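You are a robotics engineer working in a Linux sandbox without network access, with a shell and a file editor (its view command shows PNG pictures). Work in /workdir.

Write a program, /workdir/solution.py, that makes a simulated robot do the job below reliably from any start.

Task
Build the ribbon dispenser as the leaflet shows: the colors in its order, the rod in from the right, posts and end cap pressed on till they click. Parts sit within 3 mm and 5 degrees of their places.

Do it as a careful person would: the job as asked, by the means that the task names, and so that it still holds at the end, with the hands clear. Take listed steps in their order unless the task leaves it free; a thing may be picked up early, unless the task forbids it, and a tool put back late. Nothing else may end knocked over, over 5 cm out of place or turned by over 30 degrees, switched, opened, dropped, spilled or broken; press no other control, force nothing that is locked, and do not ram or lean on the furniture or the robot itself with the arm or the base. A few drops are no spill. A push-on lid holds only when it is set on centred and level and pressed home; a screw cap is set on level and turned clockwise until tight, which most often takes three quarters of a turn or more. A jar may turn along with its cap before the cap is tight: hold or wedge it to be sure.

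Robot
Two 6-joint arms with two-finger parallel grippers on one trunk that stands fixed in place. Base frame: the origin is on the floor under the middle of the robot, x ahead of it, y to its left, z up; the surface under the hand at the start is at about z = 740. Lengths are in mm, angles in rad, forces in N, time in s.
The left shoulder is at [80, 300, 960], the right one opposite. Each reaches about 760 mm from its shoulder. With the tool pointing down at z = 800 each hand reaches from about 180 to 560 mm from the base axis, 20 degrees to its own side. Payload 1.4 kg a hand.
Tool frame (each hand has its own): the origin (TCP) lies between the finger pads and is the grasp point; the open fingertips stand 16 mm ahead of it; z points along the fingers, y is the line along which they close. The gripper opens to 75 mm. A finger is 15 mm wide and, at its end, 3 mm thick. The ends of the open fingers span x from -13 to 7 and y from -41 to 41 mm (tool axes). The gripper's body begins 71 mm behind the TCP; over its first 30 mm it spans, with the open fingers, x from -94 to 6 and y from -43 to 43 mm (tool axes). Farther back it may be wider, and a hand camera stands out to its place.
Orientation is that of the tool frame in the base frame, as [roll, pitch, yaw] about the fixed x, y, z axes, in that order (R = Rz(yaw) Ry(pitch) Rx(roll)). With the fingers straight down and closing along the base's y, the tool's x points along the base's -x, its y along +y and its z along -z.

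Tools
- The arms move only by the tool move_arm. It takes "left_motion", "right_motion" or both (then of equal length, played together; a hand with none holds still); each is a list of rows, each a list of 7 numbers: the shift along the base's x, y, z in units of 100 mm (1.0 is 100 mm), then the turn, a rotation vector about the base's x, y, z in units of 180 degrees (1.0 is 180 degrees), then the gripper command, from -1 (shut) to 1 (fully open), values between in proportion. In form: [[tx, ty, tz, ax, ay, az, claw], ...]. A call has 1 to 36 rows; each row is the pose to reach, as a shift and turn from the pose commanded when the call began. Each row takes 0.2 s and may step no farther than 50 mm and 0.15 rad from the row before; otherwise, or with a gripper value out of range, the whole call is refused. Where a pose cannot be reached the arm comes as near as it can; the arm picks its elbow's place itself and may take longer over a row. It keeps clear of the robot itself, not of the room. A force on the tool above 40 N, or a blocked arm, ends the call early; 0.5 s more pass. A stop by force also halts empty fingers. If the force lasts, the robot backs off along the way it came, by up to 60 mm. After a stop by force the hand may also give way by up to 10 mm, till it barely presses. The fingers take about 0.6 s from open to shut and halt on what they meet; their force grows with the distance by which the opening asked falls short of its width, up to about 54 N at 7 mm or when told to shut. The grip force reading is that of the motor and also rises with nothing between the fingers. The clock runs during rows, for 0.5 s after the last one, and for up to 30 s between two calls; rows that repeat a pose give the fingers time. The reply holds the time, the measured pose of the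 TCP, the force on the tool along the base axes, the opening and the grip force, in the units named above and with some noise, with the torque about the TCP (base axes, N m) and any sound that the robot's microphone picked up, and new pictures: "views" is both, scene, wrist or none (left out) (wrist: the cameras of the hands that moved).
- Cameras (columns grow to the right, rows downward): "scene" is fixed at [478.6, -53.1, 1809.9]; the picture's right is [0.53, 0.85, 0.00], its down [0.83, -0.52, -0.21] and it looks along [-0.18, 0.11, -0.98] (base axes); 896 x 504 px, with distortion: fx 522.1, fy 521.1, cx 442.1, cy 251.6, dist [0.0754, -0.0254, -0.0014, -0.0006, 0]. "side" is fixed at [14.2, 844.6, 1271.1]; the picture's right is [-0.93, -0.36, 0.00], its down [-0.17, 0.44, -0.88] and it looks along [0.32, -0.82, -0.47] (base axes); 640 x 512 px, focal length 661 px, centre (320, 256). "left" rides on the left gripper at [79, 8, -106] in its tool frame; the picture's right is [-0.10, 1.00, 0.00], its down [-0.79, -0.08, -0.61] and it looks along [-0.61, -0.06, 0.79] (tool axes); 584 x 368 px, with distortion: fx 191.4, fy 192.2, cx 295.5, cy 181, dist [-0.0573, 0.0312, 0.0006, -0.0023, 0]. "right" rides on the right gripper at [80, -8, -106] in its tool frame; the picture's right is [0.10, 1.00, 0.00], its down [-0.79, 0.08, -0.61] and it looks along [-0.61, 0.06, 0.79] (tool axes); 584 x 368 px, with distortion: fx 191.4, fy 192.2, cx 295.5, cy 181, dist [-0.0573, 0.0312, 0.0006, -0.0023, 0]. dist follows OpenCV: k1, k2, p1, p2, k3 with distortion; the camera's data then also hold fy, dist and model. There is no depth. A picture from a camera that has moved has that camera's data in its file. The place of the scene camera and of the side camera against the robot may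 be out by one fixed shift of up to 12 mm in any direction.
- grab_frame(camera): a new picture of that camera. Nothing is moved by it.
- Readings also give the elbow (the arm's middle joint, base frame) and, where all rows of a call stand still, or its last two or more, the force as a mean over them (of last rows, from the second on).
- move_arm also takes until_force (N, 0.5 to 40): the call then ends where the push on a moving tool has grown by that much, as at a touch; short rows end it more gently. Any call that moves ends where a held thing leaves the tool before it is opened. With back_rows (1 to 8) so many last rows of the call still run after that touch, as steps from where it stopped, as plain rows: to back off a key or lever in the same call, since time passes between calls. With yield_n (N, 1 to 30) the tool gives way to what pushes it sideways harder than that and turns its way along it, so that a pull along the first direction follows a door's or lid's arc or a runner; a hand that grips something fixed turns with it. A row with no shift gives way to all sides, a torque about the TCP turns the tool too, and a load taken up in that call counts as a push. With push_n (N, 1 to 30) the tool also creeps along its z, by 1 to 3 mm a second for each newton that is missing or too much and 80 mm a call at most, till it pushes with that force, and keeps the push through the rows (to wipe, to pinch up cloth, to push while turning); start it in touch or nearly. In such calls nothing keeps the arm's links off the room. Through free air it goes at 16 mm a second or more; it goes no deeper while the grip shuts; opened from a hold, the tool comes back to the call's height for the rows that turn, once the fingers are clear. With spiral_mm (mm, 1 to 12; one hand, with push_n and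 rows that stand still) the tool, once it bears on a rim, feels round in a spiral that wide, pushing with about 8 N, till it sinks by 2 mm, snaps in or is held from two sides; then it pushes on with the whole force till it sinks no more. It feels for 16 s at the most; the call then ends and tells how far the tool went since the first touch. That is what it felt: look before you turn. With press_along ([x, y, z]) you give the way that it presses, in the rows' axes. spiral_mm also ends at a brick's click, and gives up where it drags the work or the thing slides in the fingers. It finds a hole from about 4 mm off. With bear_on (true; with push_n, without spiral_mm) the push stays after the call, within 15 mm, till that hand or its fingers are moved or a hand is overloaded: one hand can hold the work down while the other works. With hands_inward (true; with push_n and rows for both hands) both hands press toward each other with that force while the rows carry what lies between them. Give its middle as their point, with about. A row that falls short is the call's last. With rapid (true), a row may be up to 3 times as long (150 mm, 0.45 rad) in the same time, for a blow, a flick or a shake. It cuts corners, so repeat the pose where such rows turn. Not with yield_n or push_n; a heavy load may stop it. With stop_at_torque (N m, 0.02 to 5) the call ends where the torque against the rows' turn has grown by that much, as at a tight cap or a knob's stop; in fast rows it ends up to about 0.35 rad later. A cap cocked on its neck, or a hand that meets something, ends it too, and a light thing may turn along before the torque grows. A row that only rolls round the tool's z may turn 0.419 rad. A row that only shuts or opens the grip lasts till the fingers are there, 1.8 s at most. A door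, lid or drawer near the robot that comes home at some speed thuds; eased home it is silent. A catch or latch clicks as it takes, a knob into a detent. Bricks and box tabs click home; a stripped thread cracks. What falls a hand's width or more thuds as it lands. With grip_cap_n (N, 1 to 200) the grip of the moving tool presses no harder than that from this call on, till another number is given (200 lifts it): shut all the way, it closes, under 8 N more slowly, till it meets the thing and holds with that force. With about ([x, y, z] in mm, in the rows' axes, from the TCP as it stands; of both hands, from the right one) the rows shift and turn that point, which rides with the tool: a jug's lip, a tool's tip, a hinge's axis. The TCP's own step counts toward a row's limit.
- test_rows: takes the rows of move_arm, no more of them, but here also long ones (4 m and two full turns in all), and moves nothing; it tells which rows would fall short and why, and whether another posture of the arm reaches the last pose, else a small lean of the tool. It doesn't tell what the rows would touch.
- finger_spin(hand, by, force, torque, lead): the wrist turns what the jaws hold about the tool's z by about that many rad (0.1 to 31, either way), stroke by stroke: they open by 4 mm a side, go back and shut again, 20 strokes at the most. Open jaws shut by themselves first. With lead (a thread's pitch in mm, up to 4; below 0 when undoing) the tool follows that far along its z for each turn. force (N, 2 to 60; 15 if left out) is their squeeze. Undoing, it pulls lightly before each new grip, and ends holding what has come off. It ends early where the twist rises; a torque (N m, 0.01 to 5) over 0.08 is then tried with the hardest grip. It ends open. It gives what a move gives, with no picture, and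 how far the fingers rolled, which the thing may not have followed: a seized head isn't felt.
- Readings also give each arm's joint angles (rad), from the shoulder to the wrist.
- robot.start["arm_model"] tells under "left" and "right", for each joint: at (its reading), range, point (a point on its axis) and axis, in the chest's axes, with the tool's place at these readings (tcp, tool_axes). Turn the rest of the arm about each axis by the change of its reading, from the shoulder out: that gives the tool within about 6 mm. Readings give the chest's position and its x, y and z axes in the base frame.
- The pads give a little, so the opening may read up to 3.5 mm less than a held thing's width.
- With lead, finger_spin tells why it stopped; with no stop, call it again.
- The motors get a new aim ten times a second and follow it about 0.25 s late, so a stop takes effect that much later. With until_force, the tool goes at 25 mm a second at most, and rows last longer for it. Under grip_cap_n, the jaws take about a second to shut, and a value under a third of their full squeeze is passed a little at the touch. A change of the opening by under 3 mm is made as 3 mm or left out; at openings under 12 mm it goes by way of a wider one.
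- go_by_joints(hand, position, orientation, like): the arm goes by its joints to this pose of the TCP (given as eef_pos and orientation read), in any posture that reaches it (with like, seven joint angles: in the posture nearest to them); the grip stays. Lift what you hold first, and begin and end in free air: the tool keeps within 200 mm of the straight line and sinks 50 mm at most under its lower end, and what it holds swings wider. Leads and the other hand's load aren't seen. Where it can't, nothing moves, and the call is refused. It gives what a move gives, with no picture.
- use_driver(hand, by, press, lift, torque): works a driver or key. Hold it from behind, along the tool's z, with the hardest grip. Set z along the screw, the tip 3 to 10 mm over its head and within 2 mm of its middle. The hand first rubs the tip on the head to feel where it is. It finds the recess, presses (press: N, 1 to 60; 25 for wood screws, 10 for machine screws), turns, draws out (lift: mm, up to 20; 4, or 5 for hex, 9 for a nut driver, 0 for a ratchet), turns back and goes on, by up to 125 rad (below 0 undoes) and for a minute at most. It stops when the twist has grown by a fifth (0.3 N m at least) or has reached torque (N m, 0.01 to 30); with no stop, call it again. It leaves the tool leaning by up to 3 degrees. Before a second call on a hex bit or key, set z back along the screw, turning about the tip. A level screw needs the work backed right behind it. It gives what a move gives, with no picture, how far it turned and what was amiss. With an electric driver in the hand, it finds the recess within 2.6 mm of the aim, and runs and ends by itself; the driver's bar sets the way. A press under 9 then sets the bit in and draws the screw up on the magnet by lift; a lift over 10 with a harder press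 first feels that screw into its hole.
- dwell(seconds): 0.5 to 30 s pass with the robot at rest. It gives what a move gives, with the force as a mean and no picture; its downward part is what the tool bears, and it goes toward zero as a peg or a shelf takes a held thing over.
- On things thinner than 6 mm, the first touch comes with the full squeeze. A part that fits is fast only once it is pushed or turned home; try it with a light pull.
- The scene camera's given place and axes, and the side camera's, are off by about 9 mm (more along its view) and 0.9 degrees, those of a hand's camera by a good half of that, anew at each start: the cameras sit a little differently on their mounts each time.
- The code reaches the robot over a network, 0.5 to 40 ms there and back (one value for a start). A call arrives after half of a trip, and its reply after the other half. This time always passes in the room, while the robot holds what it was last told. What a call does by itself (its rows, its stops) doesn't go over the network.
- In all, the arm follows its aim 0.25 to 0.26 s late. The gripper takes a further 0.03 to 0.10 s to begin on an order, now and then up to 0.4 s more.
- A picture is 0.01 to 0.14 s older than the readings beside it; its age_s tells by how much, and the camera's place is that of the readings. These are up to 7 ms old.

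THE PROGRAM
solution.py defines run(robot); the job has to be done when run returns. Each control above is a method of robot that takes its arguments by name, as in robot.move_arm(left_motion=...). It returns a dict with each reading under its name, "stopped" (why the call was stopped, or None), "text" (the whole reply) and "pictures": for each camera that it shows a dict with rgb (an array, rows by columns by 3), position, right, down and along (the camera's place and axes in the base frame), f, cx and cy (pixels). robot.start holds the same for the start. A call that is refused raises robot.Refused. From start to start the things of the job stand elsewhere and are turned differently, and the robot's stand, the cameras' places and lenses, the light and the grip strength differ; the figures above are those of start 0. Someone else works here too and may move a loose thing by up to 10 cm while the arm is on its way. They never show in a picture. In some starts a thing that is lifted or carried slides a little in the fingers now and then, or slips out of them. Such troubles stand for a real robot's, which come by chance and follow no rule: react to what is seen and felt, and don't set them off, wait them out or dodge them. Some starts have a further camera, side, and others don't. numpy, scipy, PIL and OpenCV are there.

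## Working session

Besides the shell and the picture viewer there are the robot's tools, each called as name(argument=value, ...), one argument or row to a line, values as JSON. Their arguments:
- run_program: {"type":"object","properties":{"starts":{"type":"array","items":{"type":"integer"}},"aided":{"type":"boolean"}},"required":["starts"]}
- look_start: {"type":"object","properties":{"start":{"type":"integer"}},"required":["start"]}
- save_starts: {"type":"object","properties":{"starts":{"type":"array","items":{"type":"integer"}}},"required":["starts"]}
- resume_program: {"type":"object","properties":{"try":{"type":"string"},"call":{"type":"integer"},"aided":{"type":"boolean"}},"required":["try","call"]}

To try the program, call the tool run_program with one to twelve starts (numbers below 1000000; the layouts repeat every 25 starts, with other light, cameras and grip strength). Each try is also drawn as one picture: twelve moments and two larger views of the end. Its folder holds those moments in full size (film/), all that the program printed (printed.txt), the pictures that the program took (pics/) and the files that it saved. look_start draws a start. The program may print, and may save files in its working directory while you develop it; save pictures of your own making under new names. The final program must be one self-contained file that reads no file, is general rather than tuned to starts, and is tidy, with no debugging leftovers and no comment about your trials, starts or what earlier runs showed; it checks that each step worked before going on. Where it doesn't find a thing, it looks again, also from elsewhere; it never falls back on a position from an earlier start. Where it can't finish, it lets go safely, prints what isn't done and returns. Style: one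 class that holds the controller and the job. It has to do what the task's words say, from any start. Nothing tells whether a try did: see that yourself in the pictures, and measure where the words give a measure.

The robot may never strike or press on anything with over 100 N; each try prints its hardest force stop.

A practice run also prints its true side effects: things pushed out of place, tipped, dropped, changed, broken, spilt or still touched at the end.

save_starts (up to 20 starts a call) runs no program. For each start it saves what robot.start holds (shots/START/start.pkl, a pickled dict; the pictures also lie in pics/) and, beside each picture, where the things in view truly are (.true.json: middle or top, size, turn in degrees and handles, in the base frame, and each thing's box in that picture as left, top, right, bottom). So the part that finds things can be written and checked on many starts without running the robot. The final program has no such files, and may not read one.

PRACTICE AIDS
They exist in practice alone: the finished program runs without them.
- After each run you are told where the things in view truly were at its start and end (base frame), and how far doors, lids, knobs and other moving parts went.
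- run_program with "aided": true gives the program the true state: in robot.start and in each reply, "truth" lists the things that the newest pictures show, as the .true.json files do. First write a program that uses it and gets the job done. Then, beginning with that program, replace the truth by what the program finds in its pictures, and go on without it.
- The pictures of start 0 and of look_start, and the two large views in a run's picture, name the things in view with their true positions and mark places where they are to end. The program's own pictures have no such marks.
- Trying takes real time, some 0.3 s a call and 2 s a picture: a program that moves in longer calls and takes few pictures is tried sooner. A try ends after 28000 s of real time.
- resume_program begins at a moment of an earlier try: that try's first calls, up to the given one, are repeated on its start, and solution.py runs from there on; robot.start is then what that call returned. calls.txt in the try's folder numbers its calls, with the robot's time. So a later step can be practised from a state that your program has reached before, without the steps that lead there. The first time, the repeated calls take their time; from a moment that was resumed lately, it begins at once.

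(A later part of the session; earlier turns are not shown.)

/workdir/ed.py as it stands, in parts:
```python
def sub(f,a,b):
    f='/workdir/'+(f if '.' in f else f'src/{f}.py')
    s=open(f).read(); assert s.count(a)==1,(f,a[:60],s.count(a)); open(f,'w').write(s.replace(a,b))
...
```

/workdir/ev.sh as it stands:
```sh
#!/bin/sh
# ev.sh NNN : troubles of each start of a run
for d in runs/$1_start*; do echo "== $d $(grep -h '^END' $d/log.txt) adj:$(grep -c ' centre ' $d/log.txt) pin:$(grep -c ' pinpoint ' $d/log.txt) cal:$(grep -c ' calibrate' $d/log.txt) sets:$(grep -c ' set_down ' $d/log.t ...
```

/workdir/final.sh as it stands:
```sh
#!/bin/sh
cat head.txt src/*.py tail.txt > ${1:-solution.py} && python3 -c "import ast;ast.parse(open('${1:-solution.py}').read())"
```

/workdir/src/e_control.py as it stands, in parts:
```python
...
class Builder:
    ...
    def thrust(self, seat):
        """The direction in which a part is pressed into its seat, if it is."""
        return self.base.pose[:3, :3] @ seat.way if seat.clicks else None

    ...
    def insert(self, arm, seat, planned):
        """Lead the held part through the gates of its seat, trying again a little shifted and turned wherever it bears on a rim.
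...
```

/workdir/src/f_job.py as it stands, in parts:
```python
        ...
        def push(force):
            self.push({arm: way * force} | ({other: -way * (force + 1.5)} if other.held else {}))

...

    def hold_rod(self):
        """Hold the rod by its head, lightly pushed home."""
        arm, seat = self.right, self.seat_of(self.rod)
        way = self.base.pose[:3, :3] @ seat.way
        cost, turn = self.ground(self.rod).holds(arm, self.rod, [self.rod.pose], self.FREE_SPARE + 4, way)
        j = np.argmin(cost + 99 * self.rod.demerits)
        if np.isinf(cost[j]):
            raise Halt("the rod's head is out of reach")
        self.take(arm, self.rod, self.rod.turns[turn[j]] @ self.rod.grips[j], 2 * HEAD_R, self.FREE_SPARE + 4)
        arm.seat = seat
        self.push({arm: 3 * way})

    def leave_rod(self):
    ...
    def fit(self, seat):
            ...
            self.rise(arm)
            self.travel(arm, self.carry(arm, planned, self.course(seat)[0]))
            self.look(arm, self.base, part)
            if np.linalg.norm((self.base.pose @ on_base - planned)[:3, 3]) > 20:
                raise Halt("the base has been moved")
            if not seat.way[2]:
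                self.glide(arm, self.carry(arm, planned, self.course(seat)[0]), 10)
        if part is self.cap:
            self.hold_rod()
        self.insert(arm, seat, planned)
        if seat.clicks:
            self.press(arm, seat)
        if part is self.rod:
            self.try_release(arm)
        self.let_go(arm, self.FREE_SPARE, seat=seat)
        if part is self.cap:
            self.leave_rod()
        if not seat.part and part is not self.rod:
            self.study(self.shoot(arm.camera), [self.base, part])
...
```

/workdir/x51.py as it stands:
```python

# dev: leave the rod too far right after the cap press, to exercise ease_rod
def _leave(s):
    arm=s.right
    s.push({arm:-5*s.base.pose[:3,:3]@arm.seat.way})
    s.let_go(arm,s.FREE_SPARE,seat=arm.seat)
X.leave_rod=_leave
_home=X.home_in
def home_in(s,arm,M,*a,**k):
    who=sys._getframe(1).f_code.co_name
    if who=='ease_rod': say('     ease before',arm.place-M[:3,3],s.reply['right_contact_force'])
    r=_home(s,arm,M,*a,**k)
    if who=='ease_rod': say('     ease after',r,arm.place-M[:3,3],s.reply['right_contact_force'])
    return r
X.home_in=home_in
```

run_program(
  starts=[115,110,112,118],
  aided=true,
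)

```text
start 115: the program ran to its end; ended at 648 s after 369 calls; force stops 0; side effects: none; picture: runs/051_start115/film.png
truly, at the start (base frame, mm): dispenser base middle [414.0, 189.0, 758.0], turned 26.0 degrees; white divider middle [350.0, 543.0, 779.0], turned -74.0 degrees; white divider middle [363.0, 498.0, 779.0], turned -74.0 degrees; white divider middle [376.0, 454.0, 779.0], turned -74.0 degrees; white divider middle [388.0, 410.0, 779.0], turned -74.0 degrees; white divider middle [401.0, 366.0, 779.0], turned -74.0 degrees; pink ribbon spool middle [496.0, 455.0, 776.0], turned 16.0 degrees; green ribbon spool middle [514.0, 394.0, 776.0], turned 16.0 degrees; yellow ribbon spool middle [461.0, 578.0, 776.0], turned 16.0 degrees; purple ribbon spool middle [478.0, 517.0, 776.0], turned 16.0 degrees; spool rod middle [535.0, -89.0, 764.0], turned -162.0 degrees; dark guide bar middle [473.0, -108.0, 760.0], turned -72.0 degrees; rod end cap middle [424.0, -203.0, 759.0], turned 18.0 degrees; brass guide post middle [400.0, -38.0, 756.0], turned -95.0 degrees; brass guide post middle [432.0, -93.0, 756.0], turned 48.0 degrees; spool board middle [429.0, 469.0, 750.0], turned -74.0 degrees
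truly, at the end (base frame, mm): dispenser base middle [360.0, 143.0, 758.0], turned -88.0 degrees; white divider middle [383.0, 61.0, 785.0], turned -88.0 degrees; white divider middle [381.0, 102.0, 785.0], turned -88.0 degrees; white divider middle [379.0, 144.0, 785.0], turned -88.0 degrees; white divider middle [378.0, 185.0, 785.0], turned -88.0 degrees; white divider middle [377.0, 228.0, 785.0], turned -88.0 degrees; pink ribbon spool middle [378.0, 208.0, 794.0], turned -178.0 degrees; green ribbon spool middle [379.0, 166.0, 794.0], turned -178.0 degrees; yellow ribbon spool middle [381.0, 123.0, 794.0], turned -178.0 degrees; purple ribbon spool middle [382.0, 82.0, 794.0], turned -178.0 degrees; spool rod middle [379.0, 143.0, 794.0], turned -178.0 degrees; dark guide bar middle [312.0, 141.0, 791.0], turned -88.0 degrees; rod end cap middle [376.0, 244.0, 794.0], turned 2.0 degrees; brass guide post middle [315.0, 58.0, 781.0], turned -7.0 degrees; brass guide post middle [309.0, 226.0, 781.0], turned -15.0 degrees; spool board middle [428.0, 470.0, 750.0], turned -74.0 degrees
The dispenser is built.

start 110: the program ran to its end; ended at 754 s after 441 calls; force stops 0; side effects: none; picture: runs/051_start110/film.png
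truly, at the start (base frame, mm): dispenser base middle [481.0, 60.0, 758.0], turned 23.0 degrees; white divider middle [345.0, 468.0, 779.0], turned -89.0 degrees; white divider middle [345.0, 422.0, 779.0], turned -89.0 degrees; white divider middle [346.0, 376.0, 779.0], turned -89.0 degrees; white divider middle [347.0, 330.0, 779.0], turned -89.0 degrees; white divider middle [348.0, 284.0, 779.0], turned -89.0 degrees; pink ribbon spool middle [462.0, 346.0, 776.0], turned 1.0 degrees; green ribbon spool middle [463.0, 282.0, 776.0], turned 1.0 degrees; yellow ribbon spool middle [460.0, 474.0, 776.0], turned 1.0 degrees; purple ribbon spool middle [461.0, 410.0, 776.0], turned 1.0 degrees; spool rod middle [566.0, -215.0, 764.0], turned 178.0 degrees; dark guide bar middle [500.0, -211.0, 760.0], turned -92.0 degrees; rod end cap middle [421.0, -282.0, 759.0], turned -3.0 degrees; brass guide post middle [429.0, -150.0, 756.0], turned 23.0 degrees; brass guide post middle [422.0, -217.0, 756.0], turned -40.0 degrees; spool board middle [401.0, 377.0, 750.0], turned -89.0 degrees
truly, at the end (base frame, mm): dispenser base middle [384.0, 61.0, 758.0], turned -91.0 degrees; white divider middle [402.0, -24.0, 785.0], turned -91.0 degrees; white divider middle [402.0, 18.0, 785.0], turned -91.0 degrees; white divider middle [403.0, 60.0, 785.0], turned -91.0 degrees; white divider middle [404.0, 102.0, 785.0], turned -91.0 degrees; white divider middle [405.0, 144.0, 785.0], turned -91.0 degrees; pink ribbon spool middle [406.0, 124.0, 794.0], turned 179.0 degrees; green ribbon spool middle [403.0, 81.0, 794.0], turned -1.0 degrees; yellow ribbon spool middle [402.0, 40.0, 794.0], turned -1.0 degrees; purple ribbon spool middle [403.0, -1.0, 794.0], turned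 179.0 degrees; spool rod middle [403.0, 59.0, 794.0], turned 179.0 degrees; dark guide bar middle [336.0, 62.0, 791.0], turned -91.0 degrees; rod end cap middle [405.0, 160.0, 794.0], turned -1.0 degrees; brass guide post middle [334.0, -22.0, 781.0], turned -20.0 degrees; brass guide post middle [338.0, 146.0, 781.0], turned -112.0 degrees; spool board middle [401.0, 376.0, 750.0], turned -89.0 degrees
The dispenser is built.

start 112: the program ran to its end; ended at 691 s after 397 calls; force stops 0; side effects: none; picture: runs/051_start112/film.png
truly, at the start (base frame, mm): dispenser base middle [348.0, 60.0, 758.0], turned 133.0 degrees; white divider middle [322.0, 479.0, 779.0], turned -86.0 degrees; white divider middle [325.0, 433.0, 779.0], turned -86.0 degrees; white divider middle [328.0, 387.0, 779.0], turned -86.0 degrees; white divider middle [331.0, 342.0, 779.0], turned -86.0 degrees; white divider middle [334.0, 296.0, 779.0], turned -86.0 degrees; pink ribbon spool middle [446.0, 363.0, 776.0], turned 4.0 degrees; green ribbon spool middle [450.0, 299.0, 776.0], turned 4.0 degrees; yellow ribbon spool middle [437.0, 491.0, 776.0], turned 4.0 degrees; purple ribbon spool middle [442.0, 427.0, 776.0], turned 4.0 degrees; spool rod middle [488.0, -238.0, 764.0], turned -180.0 degrees; dark guide bar middle [422.0, -238.0, 760.0], turned -90.0 degrees; rod end cap middle [347.0, -313.0, 759.0], turned 0.0 degrees; brass guide post middle [347.0, -158.0, 763.0], turned 90.0 degrees; brass guide post middle [348.0, -198.0, 756.0], turned -162.0 degrees; spool board middle [383.0, 391.0, 750.0], turned -86.0 degrees
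truly, at the end (base frame, mm): dispenser base middle [388.0, 34.0, 758.0], turned -89.0 degrees; white divider middle [409.0, -48.0, 785.0], turned -89.0 degrees; white divider middle [408.0, -8.0, 785.0], turned -89.0 degrees; white divider middle [408.0, 34.0, 785.0], turned -89.0 degrees; white divider middle [407.0, 76.0, 785.0], turned -89.0 degrees; white divider middle [407.0, 118.0, 785.0], turned -89.0 degrees; pink ribbon spool middle [406.0, 99.0, 794.0], turned 1.0 degrees; green ribbon spool middle [407.0, 55.0, 794.0], turned 1.0 degrees; yellow ribbon spool middle [407.0, 14.0, 794.0], turned 1.0 degrees; purple ribbon spool middle [409.0, -27.0, 794.0], turned 1.0 degrees; spool rod middle [407.0, 36.0, 794.0], turned -179.0 degrees; dark guide bar middle [341.0, 34.0, 791.0], turned -89.0 degrees; rod end cap middle [406.0, 137.0, 794.0], turned 0.0 degrees; brass guide post middle [339.0, 118.0, 781.0], turned 17.0 degrees; brass guide post middle [341.0, -50.0, 781.0], turned 162.0 degrees; spool board middle [383.0, 391.0, 750.0], turned -86.0 degrees
The dispenser is built.

start 118: the program ran to its end; ended at 788 s after 448 calls; force stops 0; side effects: none; picture: runs/051_start118/film.png
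truly, at the start (base frame, mm): dispenser base middle [470.0, 27.0, 758.0], turned -127.0 degrees; white divider middle [348.0, 429.0, 779.0], turned -91.0 degrees; white divider middle [347.0, 383.0, 779.0], turned -91.0 degrees; white divider middle [346.0, 337.0, 779.0], turned -91.0 degrees; white divider middle [345.0, 291.0, 779.0], turned -91.0 degrees; white divider middle [345.0, 245.0, 779.0], turned -91.0 degrees; pink ribbon spool middle [461.0, 303.0, 776.0], turned -1.0 degrees; green ribbon spool middle [460.0, 239.0, 776.0], turned -1.0 degrees; yellow ribbon spool middle [464.0, 431.0, 776.0], turned -1.0 degrees; purple ribbon spool middle [463.0, 367.0, 776.0], turned -1.0 degrees; spool rod middle [517.0, -287.0, 764.0], turned -169.0 degrees; dark guide bar middle [452.0, -298.0, 760.0], turned -79.0 degrees; rod end cap middle [392.0, -386.0, 759.0], turned 11.0 degrees; brass guide post middle [356.0, -252.0, 756.0], turned -33.0 degrees; brass guide post middle [370.0, -316.0, 756.0], turned -11.0 degrees; spool board middle [401.0, 336.0, 750.0], turned -91.0 degrees
truly, at the end (base frame, mm): dispenser base middle [398.0, 8.0, 758.0], turned -90.0 degrees; white divider middle [419.0, -77.0, 785.0], turned -90.0 degrees; white divider middle [419.0, -35.0, 785.0], turned -90.0 degrees; white divider middle [419.0, 8.0, 785.0], turned -90.0 degrees; white divider middle [418.0, 50.0, 785.0], turned -90.0 degrees; white divider middle [418.0, 90.0, 785.0], turned -90.0 degrees; pink ribbon spool middle [418.0, 70.0, 794.0], turned 0.0 degrees; green ribbon spool middle [418.0, 29.0, 794.0], turned 0.0 degrees; yellow ribbon spool middle [417.0, -13.0, 794.0], turned 0.0 degrees; purple ribbon spool middle [418.0, -54.0, 794.0], turned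 0.0 degrees; spool rod middle [418.0, 7.0, 794.0], turned -180.0 degrees; dark guide bar middle [350.0, 7.0, 791.0], turned 90.0 degrees; rod end cap middle [418.0, 108.0, 794.0], turned 1.0 degrees; brass guide post middle [350.0, -76.0, 781.0], turned 64.0 degrees; brass guide post middle [350.0, 92.0, 781.0], turned 87.0 degrees; rod board middle [447.0, -299.0, 752.0], turned -79.0 degrees
The dispenser is built.
```

```bash
cd /workdir && ./ev.sh 051; for d in runs/051_*; do echo == $d; grep -h "PLAY\|ease \|ease_rod\| centre [a-z]\|truth spool rod\|truth rod end" $d/log.txt | tail -22 | cut -c1-150; done
```

```text
== runs/051_start110 END 14 106 pictures, cpu 65 odd [8, 18] 269 MB adj:0 pin:0 cal:2 sets:3
HALT the divider jams short of its seat
== runs/051_start112 END 14 84 pictures, cpu 52 odd [8, 16] 274 MB adj:7 pin:0 cal:1 sets:2
== runs/051_start115 END 14 85 pictures, cpu 53 odd [17, 10] 268 MB adj:0 pin:0 cal:1 sets:3
== runs/051_start118 END 14 105 pictures, cpu 62 odd [11, 39] 299 MB adj:2 pin:0 cal:1 sets:5
HALT the divider jams short of its seat
== runs/051_start110
        truth rod end cap [410, 83, 854] -66.0 54
        truth rod end cap [403, 200, 794] -1.0 90
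        truth rod end cap [407, 200, 795] -1.0 90
        truth rod end cap [406, 186, 794] -1.0 90
        truth rod end cap [406, 182, 795] -2.0 90
        truth rod end cap [406, 168, 795] -1.0 90
        truth rod end cap [406, 162, 795] -1.0 90
        truth spool rod [402, 59, 795] 178.0 90
        truth rod end cap [405, 160, 796] -1.0 90
        truth spool rod [404, 56, 794] 177.0 90
        truth rod end cap [408, 157, 794] -2.0 90
        truth rod end cap [405, 159, 794] -1.0 90
    PLAY [ 0.1 -1.1 -0.4 -0.5 -1.2  2.6  2.8]
423 714s ease_rod end cap
        truth rod end cap [407, 159, 794] -2.0 90
        truth spool rod [402, 62, 796] 179.0 90
        truth rod end cap [404, 163, 796] 3.0 90
     ease before [-1.7  1.8 -0.1] [-1.6, -1.5, -0.3]
        truth spool rod [404, 63, 796] 179.0 90
        truth rod end cap [406, 164, 796] 0.0 90
     ease after False [-0.6  1.8  0.3] [0.5, -0.5, -0.9]
    PLAY [ 0.1 -1.  -0.7 -0.5 -1.6 -0.   1.3]
== runs/051_start112
        truth rod end cap [405, 176, 794] 0.0 90
        truth rod end cap [408, 160, 796] 1.0 90
        truth rod end cap [408, 158, 796] 0.0 90
        truth rod end cap [406, 158, 794] 0.0 90
        truth rod end cap [406, 147, 794] 1.0 90
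        truth rod end cap [406, 139, 794] 1.0 90
        truth rod end cap [407, 137, 795] 1.0 90
        truth spool rod [407, 29, 794] -180.0 90
        truth rod end cap [406, 130, 794] 1.0 90
        truth spool rod [407, 32, 794] -180.0 90
        truth rod end cap [406, 133, 794] 0.0 90
    PLAY [ 0.1 -2.1 -0.  -0.  -1.6 -0.   2.6]
340 572s ease_rod end cap
        truth spool rod [408, 34, 796] 179.0 90
        truth rod end cap [408, 135, 797] 1.0 90
     ease before [-0.8  1.1 -1. ] [0.3, -2.0, 0.9]
     ease after False [-0.5  1.  -0.6] [0.8, -1.6, -1.0]
353 595s centre pink spool
364 611s centre purple spool
    PLAY [-0.9 -2.  -0.   0.4 -0.7 -1.9 -0.8]
381 650s centre pink spool
    PLAY [-0.9 -1.5  0.1  0.5 -0.1 -1.8 -0.6]
== runs/051_start115
        truth rod end cap [426, -203, 779] 15.0 90
        truth rod end cap [309, -124, 767] -53.0 91
        truth rod end cap [312, -122, 751] -45.0 91
        truth rod end cap [307, -119, 751] -34.0 90
        truth rod end cap [303, -116, 760] -33.0 90
        truth rod end cap [376, 283, 795] 3.0 90
        truth spool rod [378, 146, 796] -178.0 89
        truth rod end cap [375, 268, 795] 3.0 90
        truth rod end cap [377, 260, 794] 4.0 89
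        truth rod end cap [375, 264, 796] 3.0 90
        truth rod end cap [374, 255, 796] 3.0 90
        truth rod end cap [375, 246, 795] 3.0 90
        truth rod end cap [375, 241, 794] 3.0 90
        truth rod end cap [375, 243, 794] 2.0 90
    PLAY [ 0.2 -0.8 -1.3  0.5 -0.7 -0.1  2.2]
354 612s ease_rod end cap
        truth spool rod [378, 144, 796] -179.0 89
        truth rod end cap [374, 245, 797] 3.0 89
        truth rod end cap [374, 247, 797] 4.0 89
     ease before [-0.3  0.6 -0.1] [-0.7, -3.0, 0.2]
     ease after True [-0.3  0.6 -0.1] [-0.7, -3.0, 0.2]
    PLAY [-0.5 -1.2 -1.5  0.4 -1.1  0.   0.8]
== runs/051_start118
        truth rod end cap [361, 171, 771] 48.0 74
        truth rod end cap [361, 170, 754] 46.0 75
        truth rod end cap [361, 172, 751] -40.0 90
        truth rod end cap [359, 173, 764] -41.0 90
        truth rod end cap [416, 148, 793] -4.0 90
        truth spool rod [417, 10, 795] 179.0 90
        truth rod end cap [419, 131, 794] -1.0 90
        truth rod end cap [420, 126, 794] 8.0 89
        truth rod end cap [416, 129, 794] 0.0 90
        truth rod end cap [418, 130, 796] -1.0 90
        truth rod end cap [417, 118, 795] 1.0 90
        truth rod end cap [418, 112, 794] 3.0 90
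        truth rod end cap [419, 110, 794] 2.0 90
        truth rod end cap [419, 105, 794] 0.0 90
    PLAY [ 0.2  0.  -0.2 -0.1 -2.6 -0.   2.3]
416 717s ease_rod end cap
        truth rod end cap [417, 111, 796] 2.0 90
     ease before [-0.1  0.8  0.6] [-0.7, -2.7, -0.1]
     ease after False [-0.2  0.7  0.3] [0.7, -1.8, 0.4]
        truth rod end cap [418, 108, 794] 1.0 90
429 739s centre purple spool
    PLAY [ 0.1 -0.  -0.2 -0.3 -0.9 -0.3  1.2]
```

```bash
cd /workdir && python3 - <<'E'
from ed import *
sub('f_job','''    def hold_rod(self):
        """Hold the rod by its head, lightly pushed home."""''','''    def hold_rod(self):
        """Hold the seated rod by its head."""''')
sub('f_job','''        arm.seat = seat
        self.push({arm: 3 * way})
''','''        arm.seat = seat
''')
sub('f_job','''            self.hold_rod()
        self.insert(arm, seat, planned)''','''            self.hold_rod()
            self.push({self.right: -3 * self.thrust(seat)})
        self.insert(arm, seat, planned)''')
E
./mk.sh x51.py; grep -n "hold_rod" -A2 src/f_job.py
```

```text
92:    def hold_rod(self):
93-        """Hold the seated rod by its head."""
94-        arm, seat = self.right, self.seat_of(self.rod)
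--
151:            self.hold_rod()
152-            self.push({self.right: -3 * self.thrust(seat)})
153-        self.insert(arm, seat, planned)
--
215:        self.hold_rod()
216-        M = shifted(arm.pose, shift)
217-        self.glide(arm, M, 1, False)
```

run_program(
  starts=[115,110,112,118,113,121],
  aided=true,
)

```text
start 115: the program ran to its end; ended at 723 s after 405 calls; force stops 0; side effects: none; picture: runs/052_start115/film.png
truly, at the start (base frame, mm): dispenser base middle [414.0, 189.0, 758.0], turned 26.0 degrees; white divider middle [350.0, 543.0, 779.0], turned -74.0 degrees; white divider middle [363.0, 498.0, 779.0], turned -74.0 degrees; white divider middle [376.0, 454.0, 779.0], turned -74.0 degrees; white divider middle [388.0, 410.0, 779.0], turned -74.0 degrees; white divider middle [401.0, 366.0, 779.0], turned -74.0 degrees; pink ribbon spool middle [496.0, 455.0, 776.0], turned 16.0 degrees; green ribbon spool middle [514.0, 394.0, 776.0], turned 16.0 degrees; yellow ribbon spool middle [461.0, 578.0, 776.0], turned 16.0 degrees; purple ribbon spool middle [478.0, 517.0, 776.0], turned 16.0 degrees; spool rod middle [535.0, -89.0, 764.0], turned -162.0 degrees; dark guide bar middle [473.0, -108.0, 760.0], turned -72.0 degrees; rod end cap middle [424.0, -203.0, 759.0], turned 18.0 degrees; brass guide post middle [400.0, -38.0, 756.0], turned -95.0 degrees; brass guide post middle [432.0, -93.0, 756.0], turned 48.0 degrees; spool board middle [429.0, 469.0, 750.0], turned -74.0 degrees
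truly, at the end (base frame, mm): dispenser base middle [359.0, 137.0, 758.0], turned -87.0 degrees; white divider middle [383.0, 54.0, 785.0], turned -87.0 degrees; white divider middle [381.0, 96.0, 785.0], turned -87.0 degrees; white divider middle [379.0, 138.0, 785.0], turned -87.0 degrees; white divider middle [376.0, 180.0, 785.0], turned -87.0 degrees; white divider middle [374.0, 222.0, 785.0], turned -87.0 degrees; pink ribbon spool middle [375.0, 201.0, 794.0], turned -177.0 degrees; green ribbon spool middle [378.0, 160.0, 794.0], turned -177.0 degrees; yellow ribbon spool middle [380.0, 118.0, 794.0], turned -177.0 degrees; purple ribbon spool middle [382.0, 75.0, 794.0], turned -177.0 degrees; spool rod middle [379.0, 137.0, 794.0], turned -177.0 degrees; dark guide bar middle [311.0, 135.0, 791.0], turned -87.0 degrees; rod end cap middle [374.0, 238.0, 794.0], turned 3.0 degrees; brass guide post middle [315.0, 50.0, 781.0], turned 14.0 degrees; brass guide post middle [306.0, 218.0, 781.0], turned 82.0 degrees; spool board middle [429.0, 469.0, 750.0], turned -74.0 degrees
The dispenser is built.

start 110: the program ran to its end; ended at 626 s after 372 calls; force stops 0; side effects: none; picture: runs/052_start110/film.png
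truly, at the start (base frame, mm): dispenser base middle [481.0, 60.0, 758.0], turned 23.0 degrees; white divider middle [345.0, 468.0, 779.0], turned -89.0 degrees; white divider middle [345.0, 422.0, 779.0], turned -89.0 degrees; white divider middle [346.0, 376.0, 779.0], turned -89.0 degrees; white divider middle [347.0, 330.0, 779.0], turned -89.0 degrees; white divider middle [348.0, 284.0, 779.0], turned -89.0 degrees; pink ribbon spool middle [462.0, 346.0, 776.0], turned 1.0 degrees; green ribbon spool middle [463.0, 282.0, 776.0], turned 1.0 degrees; yellow ribbon spool middle [460.0, 474.0, 776.0], turned 1.0 degrees; purple ribbon spool middle [461.0, 410.0, 776.0], turned 1.0 degrees; spool rod middle [566.0, -215.0, 764.0], turned 178.0 degrees; dark guide bar middle [500.0, -211.0, 760.0], turned -92.0 degrees; rod end cap middle [421.0, -282.0, 759.0], turned -3.0 degrees; brass guide post middle [429.0, -150.0, 756.0], turned 23.0 degrees; brass guide post middle [422.0, -217.0, 756.0], turned -40.0 degrees; spool board middle [401.0, 377.0, 750.0], turned -89.0 degrees
truly, at the end (base frame, mm): dispenser base middle [380.0, 63.0, 758.0], turned -90.0 degrees; white divider middle [400.0, -21.0, 785.0], turned -90.0 degrees; white divider middle [400.0, 21.0, 785.0], turned -90.0 degrees; white divider middle [400.0, 63.0, 785.0], turned -90.0 degrees; white divider middle [400.0, 106.0, 785.0], turned -90.0 degrees; white divider middle [400.0, 148.0, 785.0], turned -90.0 degrees; pink ribbon spool middle [401.0, 125.0, 794.0], turned -180.0 degrees; green ribbon spool middle [399.0, 84.0, 794.0], turned 0.0 degrees; yellow ribbon spool middle [399.0, 43.0, 794.0], turned 1.0 degrees; purple ribbon spool middle [400.0, 1.0, 794.0], turned -180.0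 degrees; spool rod middle [399.0, 62.0, 794.0], turned 0.0 degrees; dark guide bar middle [332.0, 63.0, 791.0], turned -90.0 degrees; rod end cap middle [399.0, 163.0, 794.0], turned 0.0 degrees; brass guide post middle [332.0, -21.0, 781.0], turned 67.0 degrees; brass guide post middle [332.0, 147.0, 781.0], turned 16.0 degrees; spool board middle [401.0, 377.0, 750.0], turned -89.0 degrees
The dispenser is built.

start 112: the program ran to its end; ended at 705 s after 404 calls; force stops 0; side effects: none; picture: runs/052_start112/film.png
truly, at the start (base frame, mm): dispenser base middle [348.0, 60.0, 758.0], turned 133.0 degrees; white divider middle [322.0, 479.0, 779.0], turned -86.0 degrees; white divider middle [325.0, 433.0, 779.0], turned -86.0 degrees; white divider middle [328.0, 387.0, 779.0], turned -86.0 degrees; white divider middle [331.0, 342.0, 779.0], turned -86.0 degrees; white divider middle [334.0, 296.0, 779.0], turned -86.0 degrees; pink ribbon spool middle [446.0, 363.0, 776.0], turned 4.0 degrees; green ribbon spool middle [450.0, 299.0, 776.0], turned 4.0 degrees; yellow ribbon spool middle [437.0, 491.0, 776.0], turned 4.0 degrees; purple ribbon spool middle [442.0, 427.0, 776.0], turned 4.0 degrees; spool rod middle [488.0, -238.0, 764.0], turned -180.0 degrees; dark guide bar middle [422.0, -238.0, 760.0], turned -90.0 degrees; rod end cap middle [347.0, -313.0, 759.0], turned 0.0 degrees; brass guide post middle [347.0, -158.0, 763.0], turned 90.0 degrees; brass guide post middle [348.0, -198.0, 756.0], turned -162.0 degrees; spool board middle [383.0, 391.0, 750.0], turned -86.0 degrees
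truly, at the end (base frame, mm): dispenser base middle [398.0, 35.0, 758.0], turned -89.0 degrees; white divider middle [419.0, -48.0, 785.0], turned -89.0 degrees; white divider middle [419.0, -7.0, 785.0], turned -89.0 degrees; white divider middle [419.0, 35.0, 785.0], turned -89.0 degrees; white divider middle [418.0, 78.0, 785.0], turned -89.0 degrees; white divider middle [417.0, 119.0, 785.0], turned -89.0 degrees; pink ribbon spool middle [417.0, 98.0, 794.0], turned 1.0 degrees; green ribbon spool middle [419.0, 58.0, 794.0], turned -179.0 degrees; yellow ribbon spool middle [417.0, 15.0, 794.0], turned 1.0 degrees; purple ribbon spool middle [419.0, -27.0, 794.0], turned 1.0 degrees; spool rod middle [418.0, 34.0, 794.0], turned -180.0 degrees; dark guide bar middle [350.0, 35.0, 791.0], turned -89.0 degrees; rod end cap middle [417.0, 135.0, 794.0], turned -180.0 degrees; brass guide post middle [352.0, -50.0, 781.0], turned -83.0 degrees; brass guide post middle [349.0, 118.0, 781.0], turned 170.0 degrees; spool board middle [383.0, 391.0, 750.0], turned -86.0 degrees
The dispenser is built.

start 118: the program ran to its end; ended at 696 s after 393 calls; force stops 0; side effects: none; picture: runs/052_start118/film.png
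truly, at the start (base frame, mm): dispenser base middle [470.0, 27.0, 758.0], turned -127.0 degrees; white divider middle [348.0, 429.0, 779.0], turned -91.0 degrees; white divider middle [347.0, 383.0, 779.0], turned -91.0 degrees; white divider middle [346.0, 337.0, 779.0], turned -91.0 degrees; white divider middle [345.0, 291.0, 779.0], turned -91.0 degrees; white divider middle [345.0, 245.0, 779.0], turned -91.0 degrees; pink ribbon spool middle [461.0, 303.0, 776.0], turned -1.0 degrees; green ribbon spool middle [460.0, 239.0, 776.0], turned -1.0 degrees; yellow ribbon spool middle [464.0, 431.0, 776.0], turned -1.0 degrees; purple ribbon spool middle [463.0, 367.0, 776.0], turned -1.0 degrees; spool rod middle [517.0, -287.0, 764.0], turned -169.0 degrees; dark guide bar middle [452.0, -298.0, 760.0], turned -79.0 degrees; rod end cap middle [392.0, -386.0, 759.0], turned 11.0 degrees; brass guide post middle [356.0, -252.0, 756.0], turned -33.0 degrees; brass guide post middle [370.0, -316.0, 756.0], turned -11.0 degrees; spool board middle [401.0, 336.0, 750.0], turned -91.0 degrees
truly, at the end (base frame, mm): dispenser base middle [391.0, 9.0, 758.0], turned -90.0 degrees; white divider middle [411.0, -75.0, 785.0], turned -90.0 degrees; white divider middle [411.0, -33.0, 785.0], turned -90.0 degrees; white divider middle [411.0, 9.0, 785.0], turned -90.0 degrees; white divider middle [411.0, 51.0, 785.0], turned -90.0 degrees; white divider middle [411.0, 93.0, 785.0], turned -90.0 degrees; pink ribbon spool middle [411.0, 71.0, 794.0], turned 0.0 degrees; green ribbon spool middle [411.0, 29.0, 794.0], turned 0.0 degrees; yellow ribbon spool middle [410.0, -12.0, 794.0], turned 0.0 degrees; purple ribbon spool middle [411.0, -53.0, 794.0], turned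 0.0 degrees; spool rod middle [411.0, 9.0, 794.0], turned 179.0 degrees; dark guide bar middle [343.0, 9.0, 791.0], turned 90.0 degrees; rod end cap middle [413.0, 110.0, 794.0], turned -1.0 degrees; brass guide post middle [343.0, -75.0, 781.0], turned -56.0 degrees; brass guide post middle [343.0, 93.0, 781.0], turned -143.0 degrees; rod board middle [447.0, -299.0, 752.0], turned -79.0 degrees
The dispenser is built.

start 113: the program ran to its end; ended at 808 s after 449 calls; force stops 0; side effects: none; picture: runs/052_start113/film.png
truly, at the start (base frame, mm): dispenser base middle [448.0, -2.0, 758.0], turned 16.0 degrees; white divider middle [346.0, 361.0, 779.0], turned -81.0 degrees; white divider middle [353.0, 316.0, 779.0], turned -81.0 degrees; white divider middle [361.0, 271.0, 779.0], turned -81.0 degrees; white divider middle [368.0, 225.0, 779.0], turned -81.0 degrees; white divider middle [375.0, 180.0, 779.0], turned -81.0 degrees; pink ribbon spool middle [480.0, 258.0, 776.0], turned 9.0 degrees; green ribbon spool middle [490.0, 195.0, 776.0], turned 9.0 degrees; yellow ribbon spool middle [459.0, 384.0, 776.0], turned 9.0 degrees; purple ribbon spool middle [470.0, 321.0, 776.0], turned 9.0 degrees; spool rod middle [549.0, -317.0, 764.0], turned -174.0 degrees; dark guide bar middle [484.0, -322.0, 760.0], turned -84.0 degrees; rod end cap middle [416.0, -404.0, 759.0], turned 5.0 degrees; brass guide post middle [375.0, -221.0, 756.0], turned 133.0 degrees; brass guide post middle [429.0, -279.0, 756.0], turned 164.0 degrees; spool board middle [415.0, 279.0, 750.0], turned -81.0 degrees
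truly, at the end (base frame, mm): dispenser base middle [405.0, 6.0, 758.0], turned -87.0 degrees; white divider middle [429.0, -78.0, 785.0], turned -87.0 degrees; white divider middle [427.0, -35.0, 785.0], turned -87.0 degrees; white divider middle [425.0, 7.0, 785.0], turned -88.0 degrees; white divider middle [423.0, 49.0, 785.0], turned -87.0 degrees; white divider middle [422.0, 91.0, 785.0], turned -88.0 degrees; pink ribbon spool middle [422.0, 69.0, 794.0], turned 3.0 degrees; green ribbon spool middle [424.0, 28.0, 794.0], turned 4.0 degrees; yellow ribbon spool middle [425.0, -14.0, 794.0], turned 3.0 degrees; purple ribbon spool middle [428.0, -56.0, 794.0], turned 2.0 degrees; spool rod middle [426.0, 6.0, 794.0], turned -178.0 degrees; dark guide bar middle [357.0, 4.0, 791.0], turned 93.0 degrees; rod end cap middle [422.0, 107.0, 794.0], turned -178.0 degrees; brass guide post middle [361.0, -80.0, 781.0], turned -121.0 degrees; brass guide post middle [354.0, 87.0, 781.0], turned 74.0 degrees; rod board middle [479.0, -323.0, 752.0], turned -85.0 degrees
The dispenser is built.

start 121: the program ran to its end; ended at 684 s after 365 calls; force stops 0; side effects: none; picture: runs/052_start121/film.png
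truly, at the start (base frame, mm): dispenser base middle [399.0, -51.0, 758.0], turned -99.0 degrees; white divider middle [267.0, 356.0, 779.0], turned -91.0 degrees; white divider middle [266.0, 310.0, 779.0], turned -91.0 degrees; white divider middle [265.0, 264.0, 779.0], turned -91.0 degrees; white divider middle [264.0, 218.0, 779.0], turned -91.0 degrees; white divider middle [263.0, 172.0, 779.0], turned -91.0 degrees; pink ribbon spool middle [380.0, 230.0, 776.0], turned -1.0 degrees; green ribbon spool middle [379.0, 166.0, 776.0], turned -1.0 degrees; yellow ribbon spool middle [383.0, 358.0, 776.0], turned -1.0 degrees; purple ribbon spool middle [381.0, 294.0, 776.0], turned -1.0 degrees; spool rod middle [428.0, -318.0, 764.0], turned -177.0 degrees; dark guide bar middle [363.0, -321.0, 760.0], turned -87.0 degrees; rod end cap middle [292.0, -400.0, 759.0], turned 3.0 degrees; brass guide post middle [249.0, -243.0, 756.0], turned -162.0 degrees; brass guide post middle [302.0, -284.0, 756.0], turned -27.0 degrees; spool board middle [320.0, 263.0, 750.0], turned -91.0 degrees
truly, at the end (base frame, mm): dispenser base middle [396.0, -15.0, 758.0], turned -92.0 degrees; white divider middle [413.0, -99.0, 785.0], turned 88.0 degrees; white divider middle [415.0, -58.0, 785.0], turned -92.0 degrees; white divider middle [416.0, -15.0, 785.0], turned -92.0 degrees; white divider middle [418.0, 26.0, 785.0], turned -92.0 degrees; white divider middle [419.0, 68.0, 785.0], turned -92.0 degrees; pink ribbon spool middle [419.0, 48.0, 794.0], turned -2.0 degrees; green ribbon spool middle [417.0, 5.0, 794.0], turned -2.0 degrees; yellow ribbon spool middle [417.0, -35.0, 794.0], turned -2.0 degrees; purple ribbon spool middle [415.0, -77.0, 794.0],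 turned -2.0 degrees; spool rod middle [417.0, -16.0, 794.0], turned 177.0 degrees; dark guide bar middle [349.0, -13.0, 791.0], turned 88.0 degrees; rod end cap middle [421.0, 85.0, 794.0], turned -2.0 degrees; brass guide post middle [351.0, 71.0, 781.0], turned 3.0 degrees; brass guide post middle [345.0, -97.0, 781.0], turned 177.0 degrees; rod board middle [358.0, -321.0, 752.0], turned -87.0 degrees
The dispenser is built.
```

```bash
cd /workdir && ./ev.sh 052; for d in runs/052_*; do echo == $d; grep -h "PLAY\|ease \|ease_rod\| centre [a-z]" $d/log.txt | tail -22 | cut -c1-150; done; cat meas049.py | head -40
```

```text
== runs/052_start110 END 14 86 pictures, cpu 51 odd [9, 18] 276 MB adj:0 pin:0 cal:1 sets:3
== runs/052_start112 END 14 88 pictures, cpu 56 odd [11, 14] 274 MB adj:4 pin:0 cal:1 sets:2
== runs/052_start113 END 14 101 pictures, cpu 74 odd [15, 20] 287 MB adj:4 pin:1 cal:1 sets:5
HALT the divider jams short of its seat
   ! 315 stopped in row 4 (right hand): the held thing left the tool; the commanded pose is now the measured one
HALT stopped in row 4 (right hand): the held thing left the tool; the commanded pose is now the measured one
== runs/052_start115 END 14 89 pictures, cpu 54 odd [13, 10] 304 MB adj:4 pin:0 cal:1 sets:3
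== runs/052_start118 END 14 93 pictures, cpu 60 odd [11, 41] 299 MB adj:2 pin:0 cal:1 sets:5
== runs/052_start121 END 14 85 pictures, cpu 67 odd [35, 22] 273 MB adj:0 pin:0 cal:1 sets:4
== runs/052_start110
262 414s try_release right
    PLAY [ 0.3  0.3  0.1 -1.3 -1.3 -0.5  1.3]
== runs/052_start112
247 387s try_release right
    PLAY [ 0.8  1.6 -1.  -0.6 -2.3  0.   3.6]
363 619s ease_rod end cap
     ease before [ 0.  -2.3 -0.5] [-0.3, 0.5, 1.2]
     ease after True [-0.5 -0.4  0.1] [0.4, -0.1, 0.1]
372 635s centre pink spool
384 652s centre purple spool
    PLAY [ 0.1 -0.7 -1.4 -0.9  0.1  0.   1.4]
== runs/052_start113
253 413s try_release right
    PLAY [ 0.3  0.4 -2.5  0.2 -1.7 -0.   1.5]
410 726s ease_rod end cap
     ease before [-0.  -0.9 -0.1] [-0.9, -0.3, 1.0]
     ease after True [ 0.1 -0.5 -0.2] [-1.3, -0.3, 0.6]
420 747s centre green spool
433 766s centre purple spool
    PLAY [ 0.4  0.2 -0.9  0.2 -0.3  1.6  1.1]
== runs/052_start115
249 410s try_release right
    PLAY [ 0.1 -0.  -1.6 -0.8 -2.2 -0.   1.8]
368 650s ease_rod end cap
     ease before [-0.2 -0.8  0.2] [0.6, -0.3, 1.9]
     ease after True [ 0.5 -0.6  0.2] [0.7, -0.1, -0.3]
377 664s centre green spool
387 680s centre purple spool
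    PLAY [ 0.2 -0.  -1.  -1.1  0.6 -0.   1. ]
== runs/052_start118
262 436s try_release right
    PLAY [ 0.2  0.4  1.7  0.  -0.7  1.3  1.3]
364 639s centre green spool
    PLAY [ 0.3  0.7  0.7  0.3 -0.5 -0.3  2.2]
377 665s ease_rod end cap
     ease before [-0.3 -1.3 -0.1] [0.6, -0.1, 1.3]
     ease after False [ 0.3 -1.   0. ] [0.3, -0.5, 0.2]
    PLAY [ 0.1  0.6  0.6  0.2 -0.7 -1.2  0.8]
== runs/052_start121
249 440s try_release right
    PLAY [ 0.1 -1.1  0.3 -0.8 -1.3  0.   1.4]
import numpy as np
# base(x,y,turn); dividers; spools pink,green,yellow,purple; rod; bar; cap; posts   (x,y,z,turn)
D={
110:((364,63,-88),[(386,-21,-88),(385,21,-88),(383,63,-88),(382,105,-88),(381,147,-88)],[(382,126,-178),(383,84,-178),(385,43,-178),(386,1,2)],(384,63,-178),(316,61,-88),(380,164,2),[(319,-23),(313,145)]),
111:((375,-22,-91),[(393,-106,-91),(394,-65,-91),(394,-23,-91),(395,19,-91),(397,61,-91)],[(395,41,-1),(394,-2,-1),(394,-43,-1),(394,-84,-1)],(394,-22,179),(326,-21,89),(397,79,179),[(325,-105),(329,63)]),
112:((395,31,-90),[(416,-52,-90),(416,-11,-89),(415,32,-89),(415,73,-90),(415,115,-90)],[(414,95,0),(415,51,0),(414,10,0),(416,-31,0)],(416,32,180),(347,32,-89),(415,133,0),[(348,-53),(347,115)]),
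113:((388,-1,-89),[(409,-85,-89),(409,-42,-89),(408,-1,-89),(407,41,-89),(407,83,-89)],[(407,63,1),(409,22,1),(408,-20,1),(409,-62,1)],(408,-2,1),(340,-1,91),(406,99,1),[(341,-85),(340,83)]),
114:((402,163,-94),[(416,78,-94),(419,119,-94),(422,161,-94),(425,203,-94),(428,245,-94)],[(426,224,-4),(423,181,-4),(421,142,176),(418,100,-4)],(421,161,176),(355,166,-94),(428,262,-4),[(349,82),(360,250)]),
115:((367,139,-88),[(390,56,-88),(388,97,-88),(386,139,-88),(385,182,-88),(383,223,-88)],[(385,203,2),(386,161,2),(387,118,2),(389,77,2)],(386,139,3),(319,137,-88),(382,240,3),[(322,53),(316,221)]),
116:((384,-2,-91),[(403,-86,-91),(403,-44,-91),(404,-2,-91),(404,40,-91),(405,82,-91)],[(405,61,-1),(404,20,-1),(404,-21,-1),(402,-65,-1)],(403,-3,179),(336,-1,-91),(404,98,179),[(335,-85),(337,83)]),
117:((464,6,-91),[(482,-79,-91),(483,-37,-91),(483,6,-90),(483,48,-90),(484,89,-90)],[(485,70,180),(483,28,-1),(483,-14,179),(483,-55,-1)],(482,5,179),(415,7,-91),(483,106,179),[(415,-78),(416,90)]),
118:((396,12,-90),[(415,-71,-90),(415,-31,-90),(415,11,-90),(415,53,-90),(415,95,-90)],[(416,75,0),(415,33,0),(417,-9,0),(416,-50,0)],(414,13,0),(348,12,90),(414,114,-1),[(348,-72),(348,96)]),
119:((470,32,-90),[(490,-52,-90),(489,-10,-90),(489,32,-90),(489,74,-90),(489,115,-90)],[(490,95,0),(489,53,0),(490,12,0),(489,-30,0)],(489,31,0),(422,33,90),(488,132,0),[(422,-52),(421,116)]),
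120:((376,123,-89),[(397,41,-89),(396,82,-89),(395,123,-89),(395,166,-89),(394,208,-89)],[(395,188,1),(395,146,1),(396,102,1),(397,62,1)],(395,125,2),(328,123,-89),(393,226,0),[(329,39),(326,207)]),
121:((399,-14,-92),[(415,-98,-93),(417,-57,-92),(419,-15,-92),(421,27,-92),(423,69,-92)],[(422,50,-2),(420,6,-2),(417,-34,-2),(417,-77,-2)],(418,-14,-3),(351,-11,88),(423,87,-3),[(348,-95),(355,72)]),
}
for n,(b,dv,sp,rod,bar,cap,po) in D.items():
    p=np.array(po,float); a=np.arctan2(*(p[0]-p[1])[::-1]); R=np.array([[np.cos(a),-np.sin(a)],[np.sin(a),np.cos(a)]])
    o=(np.array(b[:2])+2*(p.mean(0)+R@(0,48)))/3
    L=lambda q:R.T@(np.array(q[:2])-o)
    e=lambda qs,ws:[np.linalg.norm(L(q)-w) for q,w in zip(qs,ws)]
    t=max(abs((q[2]-b[2]+45)%90-45) for q in dv+sp+[rod,bar,cap])
    print(n,'div %.1f'%max(e(dv,[(x,20) for x in (84,42,0,-42,-84)])),'spools',np.round(e(sp,[(x,20) for x in (-63,-21,21,63)]),1),'rod',np.round(L(rod)-(0,20),1),'cap',np.round(L(cap)-(0,20),1),'bar %.1f'%e([bar],[(0,-48)])[0],'turn',t)
```

```bash
cd /workdir && ./final.sh && awk 'length>145' solution.py | wc -l; wc -l solution.py; cat head.txt; cat tail.txt; grep -n "open(\|pickle\|truth\|print(\|imwrite\|import " solution.py; python3 -m pyflakes solution.py 2>&1 | head; cp -r src src_053; cp solution.py final_053.py
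```

```text
0
2533 solution.py
"""Builds the ribbon dispenser that the leaflet shows.

The steps: turn the base to face the robot; stand five dividers in its slots; lay the spools between them in the leaflet's
order of colours; slide the rod in from the right; press the end cap on from the left; press on both posts; lay the bar over them.

The arms are soft and their readings are some millimetres and degrees off. So shapes of the parts are fitted to the edges in
each picture, and one filter keeps track of the parts, the cameras and the arms' faults. Each step is checked by sight, by the
fingers' opening, by feel or by the click, and is done again if it has failed. `Builder` holds the controller and the job.

Lengths are in mm, forces in N and angles in rad, unless a name or a note says degrees. A frame is a 4 x 4 matrix.
"""


def run(robot):
    Builder(robot).run()
12:import contextlib
13:import functools
14:import itertools
16:import cv2
17:import numpy as np
18:from scipy.linalg import block_diag
19:from scipy.spatial import ConvexHull, cKDTree
20:from scipy.spatial.transform import Rotation
2523:            print(f"Stopped, because {trouble}.")
2529:        print("Not done: " + (", ".join(undone) or "the whole job") if undone or not self.seats else "The dispenser is built.")
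python3.13: No module named pyflakes
```

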